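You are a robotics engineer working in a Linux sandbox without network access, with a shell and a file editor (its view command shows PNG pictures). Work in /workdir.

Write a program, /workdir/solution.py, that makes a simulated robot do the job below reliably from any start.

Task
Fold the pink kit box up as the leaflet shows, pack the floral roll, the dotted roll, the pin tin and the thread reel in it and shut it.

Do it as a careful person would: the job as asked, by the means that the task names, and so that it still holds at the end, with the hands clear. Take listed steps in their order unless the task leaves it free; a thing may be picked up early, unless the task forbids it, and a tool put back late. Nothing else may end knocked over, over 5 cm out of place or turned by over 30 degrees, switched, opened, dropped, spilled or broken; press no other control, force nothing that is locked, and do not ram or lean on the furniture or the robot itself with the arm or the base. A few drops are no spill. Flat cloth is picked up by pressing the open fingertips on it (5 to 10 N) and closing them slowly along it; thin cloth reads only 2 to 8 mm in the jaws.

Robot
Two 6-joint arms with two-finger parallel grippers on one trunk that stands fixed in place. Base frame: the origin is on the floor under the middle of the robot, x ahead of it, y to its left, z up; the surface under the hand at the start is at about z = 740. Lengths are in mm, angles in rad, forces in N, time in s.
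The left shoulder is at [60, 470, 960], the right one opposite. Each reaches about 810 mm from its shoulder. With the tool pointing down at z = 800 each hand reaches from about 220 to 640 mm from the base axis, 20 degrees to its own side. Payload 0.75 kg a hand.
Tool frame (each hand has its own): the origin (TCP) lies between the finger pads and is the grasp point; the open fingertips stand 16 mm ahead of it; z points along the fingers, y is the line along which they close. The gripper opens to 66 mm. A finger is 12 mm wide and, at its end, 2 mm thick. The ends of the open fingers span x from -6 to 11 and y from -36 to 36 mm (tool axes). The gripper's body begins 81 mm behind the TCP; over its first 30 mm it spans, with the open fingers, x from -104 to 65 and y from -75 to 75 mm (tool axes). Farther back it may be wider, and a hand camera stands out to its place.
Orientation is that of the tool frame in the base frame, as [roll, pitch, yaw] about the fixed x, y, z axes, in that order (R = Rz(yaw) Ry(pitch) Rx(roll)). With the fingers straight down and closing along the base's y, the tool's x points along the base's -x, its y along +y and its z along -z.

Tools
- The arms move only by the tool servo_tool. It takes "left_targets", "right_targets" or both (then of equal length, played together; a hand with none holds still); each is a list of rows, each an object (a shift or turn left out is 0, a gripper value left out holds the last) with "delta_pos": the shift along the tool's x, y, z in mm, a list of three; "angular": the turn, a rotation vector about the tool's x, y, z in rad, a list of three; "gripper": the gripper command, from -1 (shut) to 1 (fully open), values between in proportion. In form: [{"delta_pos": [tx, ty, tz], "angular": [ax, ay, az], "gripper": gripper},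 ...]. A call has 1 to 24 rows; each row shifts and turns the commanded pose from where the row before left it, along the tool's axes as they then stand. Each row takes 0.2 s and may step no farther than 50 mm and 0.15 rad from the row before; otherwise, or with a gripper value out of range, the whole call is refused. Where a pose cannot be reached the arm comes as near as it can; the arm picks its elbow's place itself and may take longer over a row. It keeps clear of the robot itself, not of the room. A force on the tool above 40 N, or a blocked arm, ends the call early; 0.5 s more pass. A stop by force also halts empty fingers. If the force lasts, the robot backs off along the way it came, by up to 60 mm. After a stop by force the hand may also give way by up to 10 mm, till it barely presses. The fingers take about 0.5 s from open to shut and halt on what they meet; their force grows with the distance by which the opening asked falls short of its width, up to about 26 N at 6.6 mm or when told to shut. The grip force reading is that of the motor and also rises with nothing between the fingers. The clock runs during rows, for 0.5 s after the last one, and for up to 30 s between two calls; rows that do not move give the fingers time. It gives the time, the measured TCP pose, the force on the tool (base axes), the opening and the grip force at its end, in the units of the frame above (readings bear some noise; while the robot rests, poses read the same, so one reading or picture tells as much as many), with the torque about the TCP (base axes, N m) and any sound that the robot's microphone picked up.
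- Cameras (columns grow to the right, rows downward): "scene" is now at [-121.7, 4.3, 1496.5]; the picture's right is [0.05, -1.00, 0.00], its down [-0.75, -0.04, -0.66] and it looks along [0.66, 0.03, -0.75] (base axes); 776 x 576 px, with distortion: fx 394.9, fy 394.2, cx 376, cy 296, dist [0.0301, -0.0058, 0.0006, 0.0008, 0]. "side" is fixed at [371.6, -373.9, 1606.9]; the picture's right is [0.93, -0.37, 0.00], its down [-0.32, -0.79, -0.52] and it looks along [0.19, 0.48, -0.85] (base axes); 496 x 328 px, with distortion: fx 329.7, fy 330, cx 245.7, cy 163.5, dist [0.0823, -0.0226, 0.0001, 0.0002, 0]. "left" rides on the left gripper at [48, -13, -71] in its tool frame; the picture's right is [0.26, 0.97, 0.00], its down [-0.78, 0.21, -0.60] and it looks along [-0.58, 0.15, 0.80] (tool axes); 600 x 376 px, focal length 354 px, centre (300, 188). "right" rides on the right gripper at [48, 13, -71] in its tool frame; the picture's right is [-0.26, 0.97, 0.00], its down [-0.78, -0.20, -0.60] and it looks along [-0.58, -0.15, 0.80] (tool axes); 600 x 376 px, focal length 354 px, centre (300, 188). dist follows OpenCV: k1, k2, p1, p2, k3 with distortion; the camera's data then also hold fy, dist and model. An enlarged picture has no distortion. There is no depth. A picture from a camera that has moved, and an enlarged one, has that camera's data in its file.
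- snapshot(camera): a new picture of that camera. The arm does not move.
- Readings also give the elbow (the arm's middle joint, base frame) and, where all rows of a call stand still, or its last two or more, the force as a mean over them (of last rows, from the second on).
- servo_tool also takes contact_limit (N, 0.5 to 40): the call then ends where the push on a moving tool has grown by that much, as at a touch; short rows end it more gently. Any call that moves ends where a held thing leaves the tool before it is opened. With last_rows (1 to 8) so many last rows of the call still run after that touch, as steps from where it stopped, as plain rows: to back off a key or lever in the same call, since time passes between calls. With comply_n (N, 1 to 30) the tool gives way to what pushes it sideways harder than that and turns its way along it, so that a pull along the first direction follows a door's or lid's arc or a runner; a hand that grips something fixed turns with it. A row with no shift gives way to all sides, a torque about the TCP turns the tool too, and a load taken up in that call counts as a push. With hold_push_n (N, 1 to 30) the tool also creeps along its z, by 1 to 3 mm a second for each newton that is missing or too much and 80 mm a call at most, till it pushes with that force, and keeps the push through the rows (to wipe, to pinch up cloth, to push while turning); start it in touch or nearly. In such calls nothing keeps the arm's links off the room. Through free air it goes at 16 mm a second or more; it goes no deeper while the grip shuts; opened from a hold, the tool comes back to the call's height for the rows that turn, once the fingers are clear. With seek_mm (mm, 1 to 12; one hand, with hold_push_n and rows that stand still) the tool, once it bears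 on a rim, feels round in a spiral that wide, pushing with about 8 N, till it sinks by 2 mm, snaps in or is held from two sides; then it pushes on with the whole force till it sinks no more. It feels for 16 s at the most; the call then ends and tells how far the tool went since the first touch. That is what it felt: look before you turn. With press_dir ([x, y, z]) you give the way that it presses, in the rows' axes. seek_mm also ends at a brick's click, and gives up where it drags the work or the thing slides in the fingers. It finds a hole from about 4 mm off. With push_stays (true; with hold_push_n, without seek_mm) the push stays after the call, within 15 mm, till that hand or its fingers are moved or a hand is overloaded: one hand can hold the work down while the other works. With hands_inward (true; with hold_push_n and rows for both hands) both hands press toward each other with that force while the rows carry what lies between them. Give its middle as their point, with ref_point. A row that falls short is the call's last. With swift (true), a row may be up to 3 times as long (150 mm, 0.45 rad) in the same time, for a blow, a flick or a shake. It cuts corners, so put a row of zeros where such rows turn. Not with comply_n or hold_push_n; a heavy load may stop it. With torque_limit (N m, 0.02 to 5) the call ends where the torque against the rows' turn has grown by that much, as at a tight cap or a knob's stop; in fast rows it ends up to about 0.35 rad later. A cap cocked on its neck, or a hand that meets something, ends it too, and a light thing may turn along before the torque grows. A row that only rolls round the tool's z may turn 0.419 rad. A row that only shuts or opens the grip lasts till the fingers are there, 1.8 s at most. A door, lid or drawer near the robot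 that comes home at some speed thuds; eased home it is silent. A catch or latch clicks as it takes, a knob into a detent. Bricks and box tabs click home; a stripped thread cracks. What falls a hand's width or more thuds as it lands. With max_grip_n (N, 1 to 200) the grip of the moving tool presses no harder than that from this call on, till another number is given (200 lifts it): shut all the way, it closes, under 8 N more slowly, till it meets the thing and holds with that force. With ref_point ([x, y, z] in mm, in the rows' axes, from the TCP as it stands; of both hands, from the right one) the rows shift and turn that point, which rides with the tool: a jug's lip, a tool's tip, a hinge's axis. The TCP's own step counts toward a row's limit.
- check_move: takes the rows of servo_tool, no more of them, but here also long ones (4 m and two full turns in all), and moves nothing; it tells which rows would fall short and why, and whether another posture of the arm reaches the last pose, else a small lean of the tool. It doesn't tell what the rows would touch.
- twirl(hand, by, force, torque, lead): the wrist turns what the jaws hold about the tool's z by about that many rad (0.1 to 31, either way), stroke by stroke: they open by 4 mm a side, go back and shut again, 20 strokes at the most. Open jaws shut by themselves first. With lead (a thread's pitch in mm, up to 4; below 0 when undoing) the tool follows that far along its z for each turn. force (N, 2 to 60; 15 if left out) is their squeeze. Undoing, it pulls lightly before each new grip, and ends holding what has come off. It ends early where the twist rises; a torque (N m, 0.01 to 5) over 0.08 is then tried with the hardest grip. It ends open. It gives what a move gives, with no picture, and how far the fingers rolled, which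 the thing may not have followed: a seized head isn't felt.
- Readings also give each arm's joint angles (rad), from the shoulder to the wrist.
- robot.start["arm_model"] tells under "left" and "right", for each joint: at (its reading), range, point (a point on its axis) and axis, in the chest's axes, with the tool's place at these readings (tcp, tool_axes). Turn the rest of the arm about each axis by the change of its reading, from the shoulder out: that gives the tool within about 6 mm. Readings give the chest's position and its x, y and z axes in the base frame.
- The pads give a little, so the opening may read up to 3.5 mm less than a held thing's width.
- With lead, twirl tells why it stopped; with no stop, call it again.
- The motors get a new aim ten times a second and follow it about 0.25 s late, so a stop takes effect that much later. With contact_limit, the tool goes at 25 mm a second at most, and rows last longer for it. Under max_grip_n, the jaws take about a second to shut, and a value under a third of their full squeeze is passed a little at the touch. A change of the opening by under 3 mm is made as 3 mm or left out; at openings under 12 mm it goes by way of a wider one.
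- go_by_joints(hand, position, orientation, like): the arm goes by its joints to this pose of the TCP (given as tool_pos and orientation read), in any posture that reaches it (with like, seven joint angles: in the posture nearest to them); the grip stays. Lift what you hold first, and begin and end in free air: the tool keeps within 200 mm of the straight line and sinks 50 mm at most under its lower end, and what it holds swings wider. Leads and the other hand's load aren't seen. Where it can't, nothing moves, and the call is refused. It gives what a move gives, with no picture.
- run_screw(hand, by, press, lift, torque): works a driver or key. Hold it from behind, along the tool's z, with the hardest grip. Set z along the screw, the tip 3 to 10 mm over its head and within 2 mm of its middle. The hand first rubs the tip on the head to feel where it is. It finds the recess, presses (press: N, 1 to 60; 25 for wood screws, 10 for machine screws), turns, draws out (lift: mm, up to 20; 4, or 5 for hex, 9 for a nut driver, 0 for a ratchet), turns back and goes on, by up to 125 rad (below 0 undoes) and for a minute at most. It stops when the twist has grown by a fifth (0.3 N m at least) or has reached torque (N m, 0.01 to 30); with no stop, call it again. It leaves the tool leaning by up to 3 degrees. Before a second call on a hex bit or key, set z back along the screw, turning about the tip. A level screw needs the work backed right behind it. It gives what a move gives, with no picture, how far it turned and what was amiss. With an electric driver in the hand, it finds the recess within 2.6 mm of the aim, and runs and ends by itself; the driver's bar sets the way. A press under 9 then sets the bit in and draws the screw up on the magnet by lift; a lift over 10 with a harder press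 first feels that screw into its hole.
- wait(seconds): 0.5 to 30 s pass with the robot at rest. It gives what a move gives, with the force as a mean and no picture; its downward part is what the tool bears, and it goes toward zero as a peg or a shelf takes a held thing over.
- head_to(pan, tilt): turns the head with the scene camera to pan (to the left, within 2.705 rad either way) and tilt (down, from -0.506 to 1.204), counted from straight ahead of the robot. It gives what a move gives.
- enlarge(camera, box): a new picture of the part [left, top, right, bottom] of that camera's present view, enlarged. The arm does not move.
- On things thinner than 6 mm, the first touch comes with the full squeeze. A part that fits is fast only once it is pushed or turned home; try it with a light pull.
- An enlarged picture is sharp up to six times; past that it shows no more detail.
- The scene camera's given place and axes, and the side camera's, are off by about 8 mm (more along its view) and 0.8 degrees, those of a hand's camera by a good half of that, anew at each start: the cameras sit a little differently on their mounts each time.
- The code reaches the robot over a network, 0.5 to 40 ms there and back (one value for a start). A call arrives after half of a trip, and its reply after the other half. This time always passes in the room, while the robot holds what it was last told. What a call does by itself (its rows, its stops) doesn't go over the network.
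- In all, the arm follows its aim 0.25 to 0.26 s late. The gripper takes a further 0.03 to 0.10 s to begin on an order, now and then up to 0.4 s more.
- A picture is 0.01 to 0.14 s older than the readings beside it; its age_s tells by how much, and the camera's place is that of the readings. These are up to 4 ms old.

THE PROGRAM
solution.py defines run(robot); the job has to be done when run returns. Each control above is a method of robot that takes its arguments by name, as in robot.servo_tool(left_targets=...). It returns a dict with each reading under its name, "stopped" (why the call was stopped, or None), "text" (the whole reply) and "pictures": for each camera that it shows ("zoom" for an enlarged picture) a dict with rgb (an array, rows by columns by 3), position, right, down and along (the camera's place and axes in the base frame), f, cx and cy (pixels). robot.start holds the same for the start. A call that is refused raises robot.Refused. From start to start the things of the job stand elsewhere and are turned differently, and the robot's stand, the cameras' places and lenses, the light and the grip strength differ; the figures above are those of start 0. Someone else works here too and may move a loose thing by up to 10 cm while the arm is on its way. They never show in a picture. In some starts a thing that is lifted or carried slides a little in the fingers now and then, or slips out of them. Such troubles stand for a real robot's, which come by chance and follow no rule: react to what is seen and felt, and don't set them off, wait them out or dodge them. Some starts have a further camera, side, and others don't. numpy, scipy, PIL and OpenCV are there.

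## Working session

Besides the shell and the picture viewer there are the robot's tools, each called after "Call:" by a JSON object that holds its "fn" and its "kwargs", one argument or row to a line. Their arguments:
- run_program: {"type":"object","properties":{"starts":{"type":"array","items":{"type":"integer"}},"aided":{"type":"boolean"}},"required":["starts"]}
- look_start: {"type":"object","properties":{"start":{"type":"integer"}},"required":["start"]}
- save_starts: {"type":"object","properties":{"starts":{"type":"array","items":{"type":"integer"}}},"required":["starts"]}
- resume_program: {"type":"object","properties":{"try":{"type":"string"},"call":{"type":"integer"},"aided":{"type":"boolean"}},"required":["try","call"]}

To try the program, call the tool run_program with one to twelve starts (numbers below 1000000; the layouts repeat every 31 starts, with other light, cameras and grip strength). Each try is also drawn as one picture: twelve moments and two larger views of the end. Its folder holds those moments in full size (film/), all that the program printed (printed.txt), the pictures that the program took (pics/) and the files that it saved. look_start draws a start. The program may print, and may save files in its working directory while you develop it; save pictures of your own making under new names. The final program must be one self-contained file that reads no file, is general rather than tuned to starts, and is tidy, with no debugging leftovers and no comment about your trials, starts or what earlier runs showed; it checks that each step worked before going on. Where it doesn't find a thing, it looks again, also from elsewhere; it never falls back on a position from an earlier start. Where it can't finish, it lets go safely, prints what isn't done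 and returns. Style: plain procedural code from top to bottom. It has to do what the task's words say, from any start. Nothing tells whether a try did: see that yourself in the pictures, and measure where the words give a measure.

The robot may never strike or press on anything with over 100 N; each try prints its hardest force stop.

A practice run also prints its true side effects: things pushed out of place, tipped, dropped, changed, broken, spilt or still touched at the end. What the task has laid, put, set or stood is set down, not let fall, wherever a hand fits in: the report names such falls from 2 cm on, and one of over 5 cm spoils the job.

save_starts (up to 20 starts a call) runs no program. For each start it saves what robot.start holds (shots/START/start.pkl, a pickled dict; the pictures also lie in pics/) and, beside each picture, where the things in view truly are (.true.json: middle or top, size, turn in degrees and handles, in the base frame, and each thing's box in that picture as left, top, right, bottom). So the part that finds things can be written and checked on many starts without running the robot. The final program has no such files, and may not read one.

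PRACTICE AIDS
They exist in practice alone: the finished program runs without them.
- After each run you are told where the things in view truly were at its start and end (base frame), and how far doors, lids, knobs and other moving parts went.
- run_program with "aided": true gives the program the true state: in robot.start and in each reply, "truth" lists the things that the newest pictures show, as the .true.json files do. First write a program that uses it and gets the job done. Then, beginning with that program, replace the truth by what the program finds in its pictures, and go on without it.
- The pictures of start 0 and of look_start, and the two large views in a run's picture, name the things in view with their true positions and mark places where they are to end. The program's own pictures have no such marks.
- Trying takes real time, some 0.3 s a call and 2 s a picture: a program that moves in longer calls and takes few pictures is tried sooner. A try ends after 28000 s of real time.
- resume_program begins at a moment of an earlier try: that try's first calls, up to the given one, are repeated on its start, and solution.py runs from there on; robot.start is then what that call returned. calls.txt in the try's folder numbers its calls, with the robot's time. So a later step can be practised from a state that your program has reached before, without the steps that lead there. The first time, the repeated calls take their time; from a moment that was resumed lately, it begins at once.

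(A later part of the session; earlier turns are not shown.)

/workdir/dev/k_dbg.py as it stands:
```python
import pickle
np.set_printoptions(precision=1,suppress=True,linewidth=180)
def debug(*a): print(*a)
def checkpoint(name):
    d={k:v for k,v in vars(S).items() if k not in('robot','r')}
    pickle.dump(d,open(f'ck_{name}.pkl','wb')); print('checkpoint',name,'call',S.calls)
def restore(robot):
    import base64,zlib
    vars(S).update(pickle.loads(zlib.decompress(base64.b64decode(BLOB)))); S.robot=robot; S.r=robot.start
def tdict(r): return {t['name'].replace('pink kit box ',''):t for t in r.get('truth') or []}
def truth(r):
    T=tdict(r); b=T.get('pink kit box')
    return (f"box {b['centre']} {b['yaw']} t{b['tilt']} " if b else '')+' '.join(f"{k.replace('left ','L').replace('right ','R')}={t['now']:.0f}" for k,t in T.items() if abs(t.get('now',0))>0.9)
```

```bash
cd /workdir/dev; ls; cat b.sh; cat k_core.py
```

```text
005_start18.pkl
005_start49.pkl
a1.py
a10.py
a11.py
a12.py
a2.py
a3.py
a4.py
a5.py
a6.py
a7.py
a8.py
a9.py
b.sh
build.py
cal.py
ck23.pkl
ck27.pkl
ck_around.pkl
ck_ears.pkl
ck_nip.pkl
ck_raised.pkl
ck_sides.pkl
core.py
d0.py
d1.py
e1.py
e10.py
e11.py
e12.py
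e13.py
e14.py
e15.py
e16.py
e17.py
e18.py
e19.py
e2.py
e20.py
e21.py
e22.py
e23.py
e24.py
e25.py
e26.py
e27.py
e3.py
e4.py
e5.py
e6.py
e7.py
e8.py
e9.py
k_box.py
k_core.py
k_dbg.py
k_fold.py
k_move.py
k_two.py
lib0.py
mont.py
top.py
vis0.py
vis1.py
x_dbg2.py
x_fold.py
x_fold2.py
x_old.py
#!/bin/sh
cd /workdir/dev; python3 build.py k_core.py k_dbg.py vis1.py x_old.py k_box.py k_fold.py k_move.py k_two.py x_dbg2.py "$@" && python3 -c "import ast;ast.parse(open('/workdir/solution.py').read())"
import re
import cv2
import numpy as np
from types import SimpleNamespace
from scipy import ndimage as ndi
from scipy.optimize import least_squares
from scipy.spatial.transform import Rotation as Rot

rad, deg = np.radians, np.degrees
S = SimpleNamespace(carrying=False)


class Unfinished(Exception):
    """A step of the job could not be done."""


class Stopped(Exception):
    """The robot ended a motion early."""


# ---------------------------------------------------------------- geometry

UP = np.array([0., 0., 1.])


def rotv(w):
    return cv2.Rodrigues(np.asarray(w, float))[0]


def logv(R):
    return Rot.from_matrix(R).as_rotvec()


def ry(a):
    c, s = np.cos(a), np.sin(a)
    return np.array([[c, 0, s], [0, 1, 0], [-s, 0, c]])


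def rz(a):
    c, s = np.cos(a), np.sin(a)
    return np.array([[c, -s, 0], [s, c, 0], [0, 0, 1]])


def wrap(a):
    return (a + np.pi) % (2 * np.pi) - np.pi


def unit(v):
    return np.asarray(v, float) / np.linalg.norm(v)


def down(yaw, tilt=0., toward=0.):
    """Fingers down, closing along the azimuth yaw + 90, then tipped toward an azimuth (degrees)."""
    a = rad(toward)
    return rotv(rad(tilt) * np.array([np.sin(a), -np.cos(a), 0])) @ rz(rad(yaw)) @ np.diag([-1., 1, -1])


# ---------------------------------------------------------------- arm model

HANDS = ('left', 'right')
SIGN = {'left': 1, 'right': -1}
UPPER, FORE, HAND, CRANK = 305.94, 300.0, 199.8, 0.1974
LIMITS = np.array([[-3.05, 3.05], [-1.81, 1.22], [0.035, 3.10], [-3.05, 3.05], [-1.83, 2.19], [-3.05, 3.05]])
GAIN = np.array([85, 250, 220, 45, 70, 20.])        # joint stiffness, N m / rad
TIP_X, TIP_Z = 2.5, 16.                             # middle of a fingertip in the tool frame
NO_FORCE = np.zeros(6)
HULL = np.array([[15, 76, -74], [-15, 76, -74], [15, -76, -74], [-15, -76, -74], [0, 76, -99], [0, -76, -99], [62, 0, -82],
                 [-105, 21, -115], [-105, -21, -115], [-80, 0, -96], [30, 0, -200], [-30, 0, -200], [0, 30, -200], [0, -30, -200]])


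def shoulder(h):
    return np.array([60., 470. * SIGN[h], 960.])


def chain(h, q):
    """Tool position and rotation, Jacobian, elbow and wrist for the joint angles q."""
    A = rz(q[0])
    F = A @ ry(q[1] + q[2])
    G = F @ rz(q[3])
    R = G @ ry(q[4]) @ rz(q[5])
    s = shoulder(h)
    e = s + UPPER * (A @ ry(q[1] + CRANK))[:, 2]
    w = e + FORE * F[:, 2]
    p = w + HAND * R[:, 2]
    axes = np.array([UP, A[:, 1], A[:, 1], F[:, 2], G[:, 1], R[:, 2]])
    return p, R, np.c_[np.cross(axes, p - np.array([s, s, e, w, w, w])), axes].T, e, w


def fk(h, q):
    F = rz(q[0]) @ ry(q[1] + q[2])
    R = F @ rz(q[3]) @ ry(q[4]) @ rz(q[5])
    return shoulder(h) + UPPER * (rz(q[0]) @ ry(q[1] + CRANK))[:, 2] + FORE * F[:, 2] + HAND * R[:, 2], R


def ik(h, p, R, seed=None):
    """Joint angles for a pose: nearest to the seed, or with the wrist unwound."""
    d = p - HAND * R[:, 2] - shoulder(h)
    azimuth = np.arctan2(d[1], d[0])
    bend = np.arccos(np.clip((d @ d - UPPER ** 2 - FORE ** 2) / (2 * UPPER * FORE), -1, 0.995))
    lift = np.arctan2(np.hypot(d[0], d[1]), d[2]) - np.arctan2(FORE * np.sin(bend), UPPER + FORE * np.cos(bend))
    M = (rz(azimuth) @ ry(lift + bend)).T @ R
    w = np.array([np.arctan2(M[1, 2], M[0, 2]), np.arccos(np.clip(M[2, 2], -1, 1)), np.arctan2(M[2, 1], -M[2, 0])])
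    if seed is not None:
        both = [seed[3:] + wrap(x - seed[3:]) for x in (w, w * [1, -1, 1] + [np.pi, 0, np.pi])]
        w = min(both, key=lambda x: np.abs(x - seed[3:]).sum())
    return np.r_[azimuth, lift - CRANK, bend + CRANK, w]


def strain(h, poses):
    """How awkward a run of poses is for an arm; over 10 where it cannot follow."""
    q, worst = None, 0.
    for p, R in (w[:2] for w in poses):
        q = ik(h, p, R, q)
        reach = np.linalg.norm(p - HAND * R[:, 2] - shoulder(h))
        beyond = max(np.max(LIMITS[:, 0] + .08 - q), np.max(q - LIMITS[:, 1] + .08), (reach - 597) / 100, .12 - q[4])
        hull = p + HULL @ R.T
        beyond = max(beyond, np.max(np.minimum(175 - hull[:, 0], 875 - hull[:, 2])) / 100)
        worst = max(worst, 10 + beyond if beyond > 0 else abs(q[5]))
    return worst


def joints(h, r=None):
    r = r or S.r
    s = -SIGN[h]
    q = np.array(r[h + '_joint angles'])[[0, 1, 3, 4, 5, 6]] * [s, 1, 1, s, 1, s]
    p, _, J, _, _ = chain(h, q)
    return q + np.linalg.pinv(J[:3]) @ (r[h + '_tool_pos'] - p)


def pose(h):
    """Where the tool is."""
    return fk(h, joints(h) + S.offset[h])


def aimed(h):
    """Where the tool was last meant to be."""
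    return fk(h, S.aim[h] + S.offset[h])


def opening(h):
    return S.r[h + '_opening']


def lead(h, q, way, wrench):
    """How far the command must run ahead of soft joints, for friction, sag and a wanted wrench."""
    p, R, J, e, w = chain(h, q)
    s = shoulder(h)
    pivots, sag = np.array([s, s, e, w, w, w]), np.zeros(6)
    for last, mass, at in ((1, .8, s + (e - s) * .65), (3, .9, (e + w) / 2), (5, .75, p + R @ [-15, 0, -115])):
        sag[:last + 1] += np.sum(J[3:].T * np.cross(at - pivots, [0, 0, -9.81e-3 * mass]), 1)[:last + 1]
    torque = J.T @ wrench / 1000
    friction = way * ([5, 4, 7.5, 2.5, 1.8, 4.3] + abs(sag) * [0, 1.15, .2, 0, 0, 0])
    return (friction - sag * [0, 2.6, 3.4, 10, 12, 0] + [0, 0, 0, 0, 2, 0]) / 1000 + torque / GAIN


# ---------------------------------------------------------------- motion

def call(name, **arguments):
    reply = getattr(S.robot, name)(**arguments)
    S.calls += 1
    if 'left_tool_pos' in reply:
        S.r = reply
    return reply


def take_over(h):
    """Start planning from where the arm is, as its command stands there after a stop."""
    S.cmd[h], S.aim[h] = joints(h), joints(h)
    S.way[h], S.wrench[h], S.trim[h] = np.zeros(6), NO_FORCE, np.zeros(3)


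def align_command(h):
    """Make the arm's own commanded pose the one that is kept track of here."""
    take_over(h)
    S.cmd[h] = S.aim[h] + lead(h, S.aim[h], S.way[h], NO_FORCE)
    p, R = fk(h, S.cmd[h])
    call('go_by_joints', hand=h, position=p.tolist(), orientation=Rot.from_matrix(R).as_euler('xyz').tolist(),
         like=list(S.r[h + '_joint angles']))


def step(p, R, wrench=NO_FORCE, width=None):
    """One row of a path: a tool pose, the wrench that the tool is to exert there, and the jaws' opening."""
    return np.asarray(p, float), R, wrench, width


def command(h, row):
    p, R, wrench, _ = row
    q = ik(h, p, R, S.aim[h] + S.offset[h]) - S.offset[h]
    change = q - S.aim[h]
    if wrench.any():
        load = np.clip(chain(h, q)[2].T @ wrench / 2000, -1, 1)
        S.way[h] = np.clip(load + change / .002, np.maximum(load, 0) - 1, np.minimum(load, 0) + 1)
    else:
        S.way[h] = np.clip(S.way[h] + change / 4e-4, -1, 1)
    S.aim[h], S.wrench[h] = q, wrench
    q = ik(h, p + S.trim[h], R, q + S.offset[h]) - S.offset[h]
    return q + lead(h, q, S.way[h], wrench)


def rows_for(paths, still):
    """The rows of servo_tool for a path of one hand or both, and the step that each row belongs to."""
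    rows, steps = {h: [] for h in paths}, []
    for i in range(max(map(len, paths.values())) + still):
        wanted = {h: path[min(i, len(path) - 1)] for h, path in paths.items()}
        moves = {}
        for h in paths:
            p0, R0 = fk(h, S.cmd[h])
            S.cmd[h] = command(h, wanted[h])
            p1, R1 = fk(h, S.cmd[h])
            moves[h] = R0.T @ (p1 - p0), logv(R0.T @ R1)
        parts = int(max(max(np.linalg.norm(d) / 49, np.linalg.norm(w) / .147) for d, w in moves.values())) + 1
        steps += [i] * parts
        for h, (d, w) in moves.items():
            for k in range(parts):
                rows[h].append({'delta_pos': (rotv(-w * k / parts) @ d / parts).tolist(), 'angular': (w / parts).tolist()})
            if wanted[h][3] is not None:
                rows[h][-parts]['gripper'] = float(np.clip(wanted[h][3] / 33 - 1, -1, 1))
    return rows, steps


def play(paths, still=0, **options):
    """Run a path for one hand or both. Card that comes away from between the fingers is no reason to stop."""
    rows, steps = rows_for(paths, still)
    for i in range(0, len(steps), 24):
        why = call('servo_tool', **{h + '_targets': rows[h][i:i + 24] for h in rows}, **options)['stopped']
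        if not why:
            continue
        debug('STOP', why)
        rest, trims = {h: [step(*aimed(h), S.wrench[h])] for h in HANDS}, dict(S.trim)
        for h in HANDS:
            take_over(h)
        row = re.search(r'row (\d+)', why)
        if 'held thing' not in why or S.carrying or not row:
            raise Stopped(why)
        done = steps[min(i + int(row[1]), len(steps) - 1)]
        rest.update({h: path[min(done, len(path) - 1):] for h, path in paths.items()})
        for h in HANDS:
            align_command(h)
        S.trim = trims
        return play(rest, still, **options)
    for h in rows:
        (p, R), (p1, R1) = pose(h), aimed(h)
        if np.linalg.norm(p1 - p) > 40 or np.linalg.norm(logv(R.T @ R1)) > .25:
            debug('ASTRAY', h, p, p1)
            take_over(h)
            raise Stopped('the arm did not follow')


def line(a, b, pace=35., wrench=NO_FORCE, width=None):
    w = logv(a[1].T @ b[1])
    n = int(max(np.linalg.norm(b[0] - a[0]) / pace, np.linalg.norm(w) / .12)) + 1
    return [step(a[0] + (b[0] - a[0]) * t, a[1] @ rotv(w * t), wrench, width) for t in np.arange(1, n + 1) / n]


def go(h, p, R=None, pace=35., still=0, width=None, wrench=NO_FORCE, **options):
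    here = aimed(h)
    return play({h: line(here, (np.asarray(p, float), here[1] if R is None else R), pace, wrench, width)}, still, **options)


def jaws(h, width, still=2, **options):
    return play({h: [step(*aimed(h), S.wrench[h], width)]}, still, **options)


def route(h, p, R, height, width=None):
    """A path up to a free height, across with the wrist unwinding, and down to the pose."""
    here = aimed(h)
    a, b = np.r_[here[0][:2], max(height, here[0][2])], np.r_[p[:2], max(height, p[2])]
    qa, qb = ik(h, a, here[1], S.aim[h] + S.offset[h]), ik(h, b, R)
    n = int(max(np.linalg.norm(b - a) / 42, np.linalg.norm((qb - qa)[3:]) / .135)) + 1
    across = [step(a + (b - a) * t, fk(h, qa + (qb - qa) * t)[1], width=width) for t in np.arange(1, n + 1) / n]
    return line(here, (a, here[1])) + across + line((b, R), (p, R), 30)


def travel(h, p, R, height=850., width=None, still=0):
    S.trim[h] = np.zeros(3)
    return play({h: route(h, np.asarray(p, float), R, height, width)}, still)


def trim(h):
    """Take up what the tool lacks of its aim in free air."""
    S.trim[h] = S.trim[h] + np.clip(aimed(h)[0] - pose(h)[0], -6, 6)


def push(R, tip, force):
    """The wrench about the tool's origin of a force exerted at a point of the tool."""
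    return np.r_[force, np.cross(R @ tip, force)]


def begin(robot):
    S.robot, S.r, S.calls = robot, robot.start, 0
    S.offset = {h: np.zeros(6) for h in HANDS}
    S.mount = {h: np.zeros(6) for h in HANDS}
    S.cmd, S.aim, S.way, S.wrench, S.trim = {}, {}, {}, {}, {}
    for h in HANDS:
        align_command(h)
```

```bash
cd /workdir/dev; cat k_box.py k_fold.py k_move.py
```

```text
# ---------------------------------------------------------------- the box

TABLE, CARD = 740., 3.


def mirrored(half):
    return half + [(-u, v) for u, v in half[::-1]]


def box_panels():
    """Each panel's parent, a point of its crease, its outward direction and its outline, all on the flat blank."""
    panels = {
        'base': (None, (0, 0), (0, 0), mirrored([(101.5, -76.5), (101.5, 76.5)])),
        'front wall': ('base', (0, -76.5), (0, -1), mirrored([(103, -76.5), (103, -121.5)])),
        'wall top': ('front wall', (0, -121.5), (0, -1), mirrored([(99.5, -121.5), (99.3, -128.4)])),
        'inner wall': ('wall top', (0, -128.4), (0, -1), mirrored([(99.3, -128.4), (97, -172.3), (75, -172.3), (73, -175), (40, -175), (38, -172.3)])),
        'back wall': ('base', (0, 76.5), (0, 1), mirrored([(102.3, 76.5), (102.3, 121.4)])),
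        'lid': ('back wall', (0, 121.4), (0, 1), mirrored([(98.7, 121.4), (98.7, 264.7)])),
        'lid flap': ('lid', (0, 264.7), (0, 1), mirrored([(92.4, 264.7), (81, 301.5)]))}
    for name, s in (('left', -1), ('right', 1)):
        flip = lambda points: [(s * u, v) for u, v in points]
        panels[name + ' side'] = ('base', (s * 101.5, 0), (s, 0), flip([(101.5, -74.6), (147.2, -74.6), (147.2, 74.6), (101.5, 74.6)]))
        panels[name + ' front ear'] = (name + ' side', (s * 125, -73.2), (0, -1),
                                       flip([(105.7, -73.2), (105.7, -132.5), (135.7, -132.5), (145.6, -112.5), (145.6, -73.2)]))
        panels[name + ' back ear'] = (name + ' side', (s * 125, 73.2), (0, 1),
                                      flip([(105.7, 73.2), (105.7, 126), (135.7, 126), (145.6, 106.5), (145.6, 73.2)]))
        panels[name + ' lid wing'] = ('lid', (s * 97.3, 207), (s, 0), flip([(97.3, 130), (105, 131), (120, 144.5), (135, 169), (135, 245), (97.3, 259)]))
    return panels


PANELS = box_panels()


def placed(name, box=None, angles=None):
    """Rotation and shift that take a panel from the flat blank (z = 0 in the card's middle) to where it is."""
    box, angles = S.box if box is None else box, S.ang if angles is None else angles
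    parent, pivot, out, _ = PANELS[name]
    if parent is None:
        return rz(box[2]), np.array([box[0], box[1], TABLE + CARD / 2])
    R, t = placed(parent, box, angles)
    turn, pivot = rotv(rad(angles.get(name, 0)) * np.array([out[1], -out[0], 0.])), np.r_[pivot, 0.]
    return R @ turn, t + R @ (pivot - turn @ pivot)


def on(name, u, v, z=0., **_):
    R, t = placed(name)
    return t + R @ [u, v, z]


def W(u, v, z=0.):
    """A point given along the base's axes, and above the table."""
    return np.r_[S.box[:2], TABLE] + rz(S.box[2]) @ [u, v, z]


def D(u, v, z=0.):
    return rz(S.box[2]) @ [u, v, z]
# ---------------------------------------------------------------- folding with one hand

PRESS = 21.         # N with which the inner fingertip holds the card down
STROKE = 44.        # degrees that the hand tips in one stroke


def heading(az):
    return np.array([np.cos(rad(az)), np.sin(rad(az)), 0])


def inner_tip(side, w, t):
    return np.array([TIP_X, -side * (w / 2 + (2.5 if t > 0 else 0)), TIP_Z])


def stance(side, foot, az, t, w, press=0., pull=0., width=None):
    """The hand stands on its inner fingertip at foot. The other finger is w further out along the azimuth az and raised by tipping t."""
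    R, tip = down(az - 90 * side, t, az), inner_tip(side, w, t)
    return step(foot - heading(az) * (2.5 if t > 0 else 0) - R @ tip, R, push(R, tip, -press * UP - pull * heading(az)), width)


def footing(h, side, az, t):
    """Where the inner fingertip stands."""
    p, R = pose(h)
    return p + R @ inner_tip(side, opening(h), t) + heading(az) * (2.5 if t > 0 else 0)


def easier_side(h, foot, stances):
    """Which finger should be the inner one, for a list of (az, t, w)."""
    cost, side = min((strain(h, [stance(s, foot, *x) for x in stances]), s) for s in (1, -1))
    debug('   strain %.1f' % cost)
    return side


def stand_on(h, side, foot, az, t, w, press):
    """Bring the inner fingertip down on the card and load it; returns where it stands."""
    travel(h, *stance(side, foot + 62 * UP, az, t, w)[:2], height=835, width=w)
    go(h, *stance(side, foot + 5 * UP, az, t, w)[:2], pace=16, still=1)
    trim(h)
    play({h: [stance(side, foot + 2 * UP, az, t, w), stance(side, foot, az, t, w, 6), stance(side, foot, az, t, w, 11)]}, 1)
    foot = np.r_[foot[:2], footing(h, side, az, t)[2]]
    S.trim[h][2] = 0
    return foot


def back_off(h):
    """After a stop: let go, rise, and find the arm's command again."""
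    for _ in range(3):
        try:
            jaws(h, min(66, opening(h) + 25))
            go(h, aimed(h)[0] + 75 * UP, pace=15)
            break
        except Stopped:
            pass
    align_command(h)


def edge_from_foot(length, d, a, t):
    """A panel's outer edge at the angle a, from the inner fingertip: along the jaws, and up the fingers."""
    a, t = rad(a), rad(t)
    x, z = length * np.cos(a) + 1.5 * np.sin(a) + d, length * np.sin(a) - 1.5 * np.cos(a) - 1.5
    return x * np.cos(t) + z * np.sin(t), z * np.cos(t) - x * np.sin(t)


def ramp(a, b, pace):
    return np.linspace(a, b, int(abs(b - a) / pace) + 2)[1:]


def stroke(h, hinge, az, length, a, hold=0, STROKE=STROKE):
    """Fold a panel further up from the angle a, with one hand.

    One fingertip holds the card down inside the crease. The other finger bites on the panel's edge and lifts it as
    the hand tips. A panel that is steep enough is then pushed on by the jaws till it lies against that finger."""
    flat, steep = a < 3, a > 36
    d = min(22, 58.5 - length * np.cos(rad(a)), 14 if a < 20 else 22)
    w = edge_from_foot(length, d, a, -3)[0]
    wide = min(65.5, w + 6)
    level = -deg(np.arcsin((3.3 if a < 6 else 2) / (wide + 2.5)))
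    foot = hinge - heading(az) * d
    side = easier_side(h, foot, [(az, t, wide) for t in (0, level, STROKE / 3, STROKE / 1.5, STROKE)])
    foot = stand_on(h, side, foot, az, level, wide, PRESS)
    pull = 5 if a < 12 else 3
    at = lambda t, w, width=None, pull=pull, press=PRESS: stance(side, foot, az, t, w, press, pull, width)
    play({h: [at(level, wide, pull=0), at(level, wide), at(level, w, w - 5)]}, 4, max_grip_n=7)
    show(h, 'bite a=%.0f w=%.1f' % (a, w), side, foot, az)
    d += np.clip(opening(h) - w, -4, 3)
    angles, depth = np.arange(0, 135, .5), edge_from_foot(length, d, a, level)[1]
    tilts = ramp(level + 2, STROKE, 3.5)
    held = [angles[np.argmin(abs(edge_from_foot(length, d, angles, t)[1] - depth) + 99 * (angles > t + 75))] for t in tilts]
    spans = [edge_from_foot(length, d, x, t)[0] for x, t in zip(held, tilts)]
    if a < 12:
        w = opening(h)
        play({h: [at(level + 1, w), at(level + 2, w, w - 8)]}, 2, max_grip_n=14)
        show(h, 'squeeze', side, foot, az)
        play({h: [at(t, x) for t, x in zip(tilts[:5], spans)]})
        show(h, 'lift', side, foot, az)
        if S.r[h + '_gripper_force'] > 3:
            play({h: [at(t, x, x - 10) for t, x in zip(tilts[5:], spans[5:])]}, 1, max_grip_n=11)
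    else:
        path = [at(t, x, max(12, x - 7)) for t, x in zip(tilts, spans)]
        if steep:
            path += [at(STROKE, x, max(12, x - 7)) for x in ramp(spans[-1], edge_from_foot(length, d, STROKE + 84, STROKE)[0], 3)]
        play({h: path}, 1, max_grip_n=10)
    show(h, '*stroke a=%.0f w=%.1f' % (held[-1], spans[-1]), side, foot, az)
    if hold and S.r[h + '_gripper_force'] > 3:
        call('wait', seconds=hold)
    t = deg(np.arcsin(aimed(h)[1][:, 2] @ heading(az)))
    foot = np.r_[footing(h, side, az, t)[:2], foot[2]]
    S.trim[h] = np.zeros(3)
    path = [at(t, x, x, 0) for x in ramp(opening(h), 65.5, 6)] + [at(t, 65.5, None, 0, 8), at(t, 65.5, None, 0, 0)]
    play({h: path + [stance(side, foot + z * UP - heading(az) * x, az, t, 65.5) for x, z in ((0, 4), (4, 10), (10, 25), (14, 45), (14, 65))]})


def carry_box(h, sign, goal):
    """Take a raised side by its faces and slide the box to the goal (x, y, yaw)."""
    a = S.ang['right side' if sign > 0 else 'left side']
    lean = max(0, 84 - a)
    start, n = S.box.copy(), int(max(np.linalg.norm(goal[:2] - S.box[:2]) / 22, abs(goal[2] - S.box[2]) / .075)) + 2
    def grip(box, v, side, r=24, lift=0, width=None):
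        az = deg(box[2]) + (0 if sign > 0 else 180)
        tip = np.r_[box[:2], 741.5 + lift + r * np.cos(rad(lean))] + rz(box[2]) @ [sign * (101.5 + r * np.sin(rad(lean))), v, 0]
        R = down(az - 90 * side, -lean, az)
        return step(tip - R @ [TIP_X, 0, TIP_Z], R, width=width)
    boxes = [start + (goal - start) * t for t in np.arange(n + 1) / n]
    cost, v, side = min((strain(h, [grip(b, v, s) for b in boxes]) + abs(v) / 100, v, s) for v in (0, 25, 50, -25, -50) for s in (1, -1))
    debug('carry', cost, v, side)
    travel(h, *grip(start, v, side, 62)[:2], width=40)
    go(h, *grip(start, v, side)[:2], pace=14, still=1)
    trim(h)
    jaws(h, 0, 4, max_grip_n=200)
    debug('  w', opening(h))
    play({h: [grip(b, v, side) for b in boxes]}, 2)
    play({h: [grip(goal, v, side, width=45)] * 3 + [grip(goal, v, side, r) for r in (35, 55, 80)]})


def grasp_pose(place, yaw, lean, height):
    """The hand across a thing whose long axis has the azimuth yaw; the fingers lean along that axis."""
    R = down(yaw, lean, yaw)
    return np.r_[place[:2], 740 + height] - R @ [TIP_X, 0, TIP_Z], R


def shift(h, place, yaw, to, to_yaw, lean=0, height=11, rise=0):
    p, R = grasp_pose(place, yaw, lean, height)
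    travel(h, p - 55 * R[:, 2], R, width=62)
    go(h, p, pace=18, still=1); trim(h)
    jaws(h, 0, 6, max_grip_n=12); w = opening(h)
    p, R = grasp_pose(to, to_yaw, lean, height + rise)
    travel(h, p + 12 * UP, R, height=830, still=1); trim(h)
    go(h, p, pace=5, still=1); debug('shift', w, opening(h))
    jaws(h, w + 9, 3)
    go(h, p + 60 * UP, pace=15)
```

```bash
cd /workdir/dev; cat k_two.py k_dbg.py x_dbg2.py e27.py e26.py
```

```text
# ---------------------------------------------------------------- folding with two hands

TIP = np.array([TIP_X, 0, TIP_Z])
BALLS = np.array([[0, 0, 0, 16], [0, 0, -30, 28], [0, 0, -60, 38], [0, 55, -87, 27], [0, -55, -87, 27], [50, 0, -82, 22],
                  [-82, 0, -117, 36], [-40, 0, -115, 30], [0, 0, -120, 48], [0, 0, -165, 45], [0, 0, -205, 45]])


def other(h):
    return 'left' if h == 'right' else 'right'


def balls(h, p, R):
    """The hand and forearm as a set of balls."""
    e, w = chain(h, ik(h, p, R))[3:]
    return np.vstack([np.c_[p + BALLS[:, :3] @ R.T, BALLS[:, 3]], [np.r_[w + (e - w) * t, 42] for t in (.2, .4, .6)]])


def gap(h, mine, theirs):
    a, b = balls(h, *mine[:2]), balls(other(h), *theirs[:2])
    return np.min(np.linalg.norm(a[:, None, :3] - b[:, :3], axis=2) - a[:, 3:] - b[:, 3])


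def pressing(at, R, force):
    return step(at - R @ TIP, R, push(R, TIP, -force * UP))


def hold_down(h, at, lean, toward, yaw=0, width=0, force=22.):
    """Press the card on the table with the fingertips, which point along the azimuth toward."""
    R = down(toward + yaw, lean, toward)
    at = at + UP * 5 * np.sin(rad(lean))
    debug('hold strain %.1f' % strain(h, [pressing(at, R, 0)]))
    travel(h, *pressing(at + 8 * UP, R, 0)[:2], height=860, width=width, still=1)
    trim(h)
    play({h: [pressing(at + 3 * UP, R, 0)] + [pressing(at, R, f) for f in np.linspace(0, force, 5)]}, 1)


def lift_off(h, rise=90):
    p, R = aimed(h)
    play({h: [step(p, R, S.wrench[h] * k) for k in (.6, .3, 0)] + line((p, R), (p + rise * UP, R), 20)})


def finger_corners(R, back):
    """Corners of the shut fingers' cross section, so far behind their tip."""
    return np.array([[x * (5 + .34 * back), y * (2.55 + .42 * back), -back] for x in (1, -1) for y in (1, -1)]) @ R.T


def ear_path(name, R, angles):
    """The shut fingers lead an ear round its crease."""
    _, (u, v), (_, out), _ = PANELS[name]
    u, path = np.sign(u) * (101.5 + 25), []
    for a in angles:
        F, t = placed(name, angles={**S.ang, name: a})
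        reach = np.max(np.vstack([finger_corners(R, 0), finger_corners(R, 20)]) @ F[:, 2])
        tip = t + F @ [u, v + out * 33, -CARD / 2 - reach]
        path.append(step(tip - R @ TIP, R, push(R, TIP, 2 * F[:, 2])))
    return path


def turn_ear(h, name, goal, hold):
    start = S.ang.get(name, 0) - 28
    azimuth = deg(np.arctan2(*(W(*PANELS[name][1]) - shoulder(h))[1::-1]))
    options = [down(azimuth + yaw, lean, azimuth) for yaw in (0, 30, -30, 60, -60, 90, -90) for lean in (0, 10, 20, 30)]
    def cost(R):
        path = ear_path(name, R, np.linspace(start, goal, 6))
        return strain(h, path) + 3 * (1 + R[2, 2]) + max(0, 60 - min(gap(h, x, aimed(other(h))) for x in path)) / 10
    R = min(options, key=cost)
    debug(name, 'cost %.1f lean %.0f' % (cost(R), deg(np.arccos(-R[2, 2]))))
    travel(h, *ear_path(name, R, [start])[0][:2], height=850, width=0, still=1)
    trim(h)
    play({h: ear_path(name, R, ramp(start, goal, 9))}, 1)
    call('wait', seconds=hold)
    peek(name)
    path = ear_path(name, R, ramp(goal, goal * .6 - 12, 10))
    play({h: path + line(path[-1], (path[-1][0] + 60 * UP, R), 20)})


def side_grip(name, v, r, lean, flip, angle=None):
    """The jaws across a raised side, r from its crease; the fingers lean along the wall."""
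    F, t = placed(name, angles={name: angle or S.ang[name]})
    s = PANELS[name][2][0]
    z = F @ [-s * np.cos(rad(lean)), np.sin(rad(lean)), 0]
    y = flip * F[:, 2]
    R = np.stack([np.cross(y, z), y, z], 1)
    return t + F @ [s * (101.5 + r), v, 0] - R @ TIP, R


def clamp_side(h, name, v, lean, force=18., flips=(1, -1), upright=False):
    cost, flip = min((strain(h, [side_grip(name, v, 20, lean, f)]), f) for f in flips)
    debug('clamp strain %.1f' % cost)
    p, R = side_grip(name, v, 20, lean, flip)
    travel(h, *side_grip(name, v, 62, lean, flip), width=36)
    go(h, p, pace=14, still=1)
    trim(h)
    jaws(h, 0, 4, max_grip_n=200)
    debug('  w %.1f' % opening(h))
    play({h: [pressing(p + R @ TIP, R, f) for f in np.linspace(0, force, 4)]}, 1)
    if upright:
        inward = -D(*PANELS[name][2])
        poses = [side_grip(name, v, 20, lean, flip, a) for a in ramp(S.ang[name], 94, 4)]
        play({h: [step(p, R, push(R, TIP, 3 * inward - force * UP)) for p, R in poses]}, 1)


def unclamp(h):
    p, R = aimed(h)
    play({h: [step(p, R, S.wrench[h] * k) for k in (.5, 0)] + [step(p, R, width=36)] * 3 + line((p, R), (p + 70 * UP, R), 20)})


def straddle(v, z, lean, w, finger, force=(0, 0), width=None, u=12, sway=15):
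    """The right hand with its jaws along the box's length, w apart. One finger (+1 inner, -1 outer) has its tip at v, z."""
    yaw = deg(S.box[2])
    R = rotv(D(rad(lean), 0)) @ down(yaw, sway, yaw)
    tip = np.array([TIP_X, finger * w / 2, TIP_Z])
    return step(W(u, v, z) - R @ tip, R, push(R, tip, D(0, *force)), width)


def through(points, pace):
    """Fill in a list of parameter rows; pace is the largest change per row for each parameter."""
    points = np.array(points, float)
    rows = [points[0]]
        n = int(np.max(abs(b - a)[:len(pace)] / pace)) + 1
        rows += [a + (b - a) * k / n for k in range(1, n + 1)]
    return rows


def raise_front(h):
    """The outer finger scoops the front flap up by its lifted edge, till the front wall stands."""
    way = [(-184, 2.5, 38, 0), (-165, 2.5, 38, 1), (-157, 18, 38, 1), (-142, 36, 36, 1), (-118, 44, 32, 3), (-95, 44, 28, 5), (-81, 41, 25, 5)]
    path = [straddle(v, z, lean, 65, -1, (f, 0), 66, sway=0) for v, z, lean, f in through(way, [6, 5, 5])]
    debug('scoop strain %.1f' % strain(h, path), min(gap(h, x, aimed(other(h))) for x in path))
    travel(h, *straddle(-184, 11, 38, 65, -1, sway=0)[:2], width=66, still=1)
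    trim(h)
    play({h: path[:9]}, 1)
    peek('wall top')
    play({h: path[9:]}, 1)
    call('wait', seconds=6)
    peek('wall top')
    play({h: [straddle(v, z, lean, 65, -1, sway=0) for v, z, lean in through([(-80, 41, 25), (-120, 50, 30), (-175, 72, 35), (-195, 72, 35)], [9, 9, 5])]})
    peek('wall top')


def roll_step(wall, roll, lean, radius, squeeze, drag):
    """The inner fingertip on the inner wall, with the front wall at one angle and rolled over by another; the outer finger backs the wall."""
    flat, angles = np.zeros(3), {'front wall': wall, 'wall top': min(88, max(roll / 2, roll - 15)), 'inner wall': roll - min(88, max(roll / 2, roll - 15))}
    F, t = placed('inner wall', flat, angles)
    tip, normal = (t + F @ [0, -128.4 - radius, -CARD / 2])[1:], F[1:, 2]
    F, t = placed('front wall', flat, angles)
    corner, face = (t + F @ [0, -123, -CARD / 2])[1:], F[1:, 2]
    out, up = -np.array([np.cos(rad(lean)), np.sin(rad(lean))]), np.array([-np.sin(rad(lean)), np.cos(rad(lean))])
    tip = tip + out * 2.5 * (normal @ out < 0)
    w = max((corner - tip) @ face / (out @ face), (corner - tip) @ (out - .11 * up)) if roll > 60 else 50
    force = normal * np.interp(roll, [15, 30], [50, 170]) / max(radius, 12) - [0, drag]
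    return straddle(tip[0], tip[1] - TABLE, lean, min(w, 50), 1, (max(force[0], 0), force[1]), min(w, 50) - squeeze)


def roll_front(h):
    """The inner finger rolls the inner wall over and down while the outer one backs the front wall."""
    wall, roll = S.ang['front wall'], S.ang['wall top'] + S.ang['inner wall']
    over = [(wall - 12, roll, 35, 30, 0, 0), (89, 20, 35, 30, 0, 0), (90, 45, 35, 26, 0, 0), (89, 75, 32, 14, 0, 0), (89, 108, 25, 10, 0, 0)]
    around = [(89, 108, 25, 10, 0, 0), (89, 112, 15, 32, 0, 0), (89, 135, -2, 36, 3, 0), (89, 150, -3, 37, 3, 0)]
    over, around = ([roll_step(*x) for x in through(way, [5, 8, 5, 5])] for way in (over, around))
    go(h, *over[0][:2], width=50, pace=15, still=1, max_grip_n=200)
    trim(h)
    note = lambda: (debug(' w %.1f g %.0f' % (opening(h), S.r[h + '_gripper_force']), S.r[h + '_force'], pose(h)[0] - aimed(h)[0], B(pose(h)[0] + pose(h)[1] @ TIP), heard()), peek('wall top'))
    play({h: over}, 3)
    note()
    play({h: around}, 1)
    note(); checkpoint('around')
    play({h: [straddle(-78.5, 13.5, lean, w, -1, (2, 2), max(0, w - 8)) for w, lean in ((26, -3), (22, -2), (18, 0), (14, 2), (10, 4), (8, 4))]}, 3)
    note()
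    play({h: [straddle(-78.5, 13.5, 0, 10, -1, (2, -4))]}, 4, max_grip_n=6)
    note()
    play({h: [straddle(-78.5, 13.5, 0, 10, -1, width=20)]}, 4, max_grip_n=200)
    note()
    play({h: [straddle(-73, z, lean, 0, 1, width=60) for z, lean in ((12, 0), (12, 0), (12, 0), (25, 0), (45, 5), (70, 10), (90, 10))]})
import pickle
np.set_printoptions(precision=1,suppress=True,linewidth=180)
def debug(*a): print(*a)
def checkpoint(name):
    d={k:v for k,v in vars(S).items() if k not in('robot','r')}
    pickle.dump(d,open(f'ck_{name}.pkl','wb')); print('checkpoint',name,'call',S.calls)
def restore(robot):
    import base64,zlib
    vars(S).update(pickle.loads(zlib.decompress(base64.b64decode(BLOB)))); S.robot=robot; S.r=robot.start
def tdict(r): return {t['name'].replace('pink kit box ',''):t for t in r.get('truth') or []}
def truth(r):
    T=tdict(r); b=T.get('pink kit box')
    return (f"box {b['centre']} {b['yaw']} t{b['tilt']} " if b else '')+' '.join(f"{k.replace('left ','L').replace('right ','R')}={t['now']:.0f}" for k,t in T.items() if abs(t.get('now',0))>0.9)
def show(h, tag, side, foot, az):
    p, R = pose(h); out = heading(az); t = deg(np.arcsin(R[:, 2] @ out)); I = footing(h, side, az, t) - foot; f = -np.array(S.r[h + '_force'])
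    print('   %s | t%.1f w%.1f g%.0f l%.0f z%.0f I(%.1f %.1f)' % (tag, t, opening(h), S.r[h + '_gripper_force'], -f @ out, -f[2], I @ out, I[2]), truth(zoom(foot + 20 * UP, 70)).split(' t')[-1][2:] if tag[0] == '*' and getattr(S,'peek',0) else '')
def look(at=(0,0,20),half=130):
    r=zoom(W(*at),half); T=tdict(r)
    if 'pink kit box' not in T: r=zoom(W(0,0,20),130); S.ang.update({k:t['now'] for k,t in T.items() if 'now' in t})
    S.box=true_box(r)+S.dbox; S.ang.update({k:t['now'] for k,t in tdict(r).items() if 'now' in t})
def state(): return 'box %.0f %.0f %.1f '%(*(S.box-S.dbox)[:2],deg(S.box[2]))+' '.join(f"{k.replace('left ','L').replace('right ','R')}={a:.0f}" for k,a in S.ang.items() if abs(a)>.9)
def drag(h,at,goal):
    b=S.box.copy(); p=W(*at,3); n=int(max(np.linalg.norm(goal[:2]-b[:2])/15,abs(goal[2]-b[2])/.08))+1
    R=down(deg(b[2])); tip=np.array([TIP_X,0,TIP_Z]); travel(h,p-R@tip+5*UP,R,width=66); trim(h)
    path=[step(p-R@tip,R,push(R,tip,-F*UP)) for F in (0,5,10)]
    for t in np.arange(1,n+1)/n:
        x=b+(goal-b)*t; R=down(deg(x[2])); P=np.r_[x[:2],740]+rz(x[2])@[*at,3]; path.append(step(P-R@tip,R,push(R,tip,-10*UP+4.5*unit(np.r_[(goal-b)[:2],0]))))
    play({h:path},2); play({h:[step(P-R@tip,R),step(P-R@tip+10*UP,R),step(P-R@tip+50*UP,R)]}); S.box=goal.copy()
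def fold(name,H,n,L,goal,tol=2.5,d=11,tries=6):
    h='left'
    for k in range(tries):
        a=S.ang.get(name,0)
        if a>goal-tol: return
        print(name,'from',a)
        try: ratchet(h,W(*H,3),deg(S.box[2]+np.arctan2(n[1],n[0])),L,a,goal,S.spring,d)
        except Stopped: back_off(h)
        look((H[0]*.6,H[1]*.7,20),140); print('  ->',state())
        if a>60 and S.ang[name]>60: S.spring+=goal-S.ang[name]
def fold(name,H,n,L,goal,tries=9,h='left'):
    for k in range(tries):
        a=S.ang.get(name,0)
        if a>goal: return
        print(name,'from',a)
        try: stroke(h,W(*H,3),deg(S.box[2]+np.arctan2(n[1],n[0])),L,a,hold=10 if a>36 else 5)
        except Stopped: back_off(h)
        look((H[0]*.6,H[1]*.7,20),140); print('  ->',state())
def peek(name):
    u,v=PANELS[name][1]; r=zoom(on(name,u,v),90); T=tdict(r); print('    peek',' '.join(f"{k.replace('left ','L').replace('right ','R')}={t['now']:.0f}" for k,t in sorted(T.items()) if abs(t.get('now',0))>.9 and 'back ear' not in k), T.get('pink kit box',{}).get('centre'))
def lookall():
    for at in ((0,-100,20),(0,200,20),(0,20,20)): look(at,110)
    print(state())
def park(): travel('right',[330,-220,900],down(0)); travel('left',[330,330,900],down(0))
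def raw(h,d=(0,0,0),w=(0,0,0),n=1,still=2,g=None,**o):
    R=pose(h)[1]; row={'delta_pos':(R.T@np.array(d,float)/n).tolist(),'angular':(R.T@np.array(w,float)/n).tolist()}
    if g is not None: row['gripper']=g/33-1
    r=call('servo_tool',**{h+'_targets':[row]*n+[{'delta_pos':[0,0,0]}]*still},**o)
    print(' raw',B(pose(h)[0]+pose(h)[1]@TIP),'F',np.array(r[h+'_force']),'w',opening(h),r['stopped'] or '',[x for x in r['text'].split('\n') if 'click' in x or 'sound' in x])
def heard(): return [x for x in S.r['text'].split('\n') if 'click' in x or 'sound' in x or 'heard' in x]
def run(robot):
    restore(robot); h='right'
    note = lambda: (debug(' w %.1f g %.0f' % (opening(h), S.r[h + '_gripper_force']), S.r[h + '_force'], pose(h)[0] - aimed(h)[0], B(pose(h)[0] + pose(h)[1] @ TIP), heard()), peek('wall top'))
    play({h: [straddle(-78.5, 10, lean, w, -1, (2, -3), None) for w, lean in ((26, -5), (26, -7))]}, 2); note()
    play({h: [straddle(-78.5, 10, -7, w, -1, (2, 0), max(0, w - 8)) for w in (22,18,15,8)]}, 2); note()
    for lean in (-2,3,8):
        play({h: [straddle(-78.5, 10, lean, 11, -1, (2, 4),0)]}, 2); note()
    for lean in (0,-7):
        play({h: [straddle(-78.5, 10, lean, 10, -1, (2, -4),0)]}, 2); note()
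    play({h: [straddle(-78.5, 10, 0, 10, -1, (2, -4))]}, 4, max_grip_n=6); note()
    play({h: [straddle(-78.5, 10, 0, 10, -1, width=20)]}, 4, max_grip_n=200); note()
def run(robot):
    restore(robot); S.peek=1; yaw=deg(S.box[2])
    lift_off('left'); clamp_side('left','right side',20,-28,22,(1,),True)
    try: roll_front('right')
    except Stopped: back_off('right')
    travel('right',[330,-220,900],down(0)); unclamp('left'); park(); lookall(); checkpoint('rolled')
```

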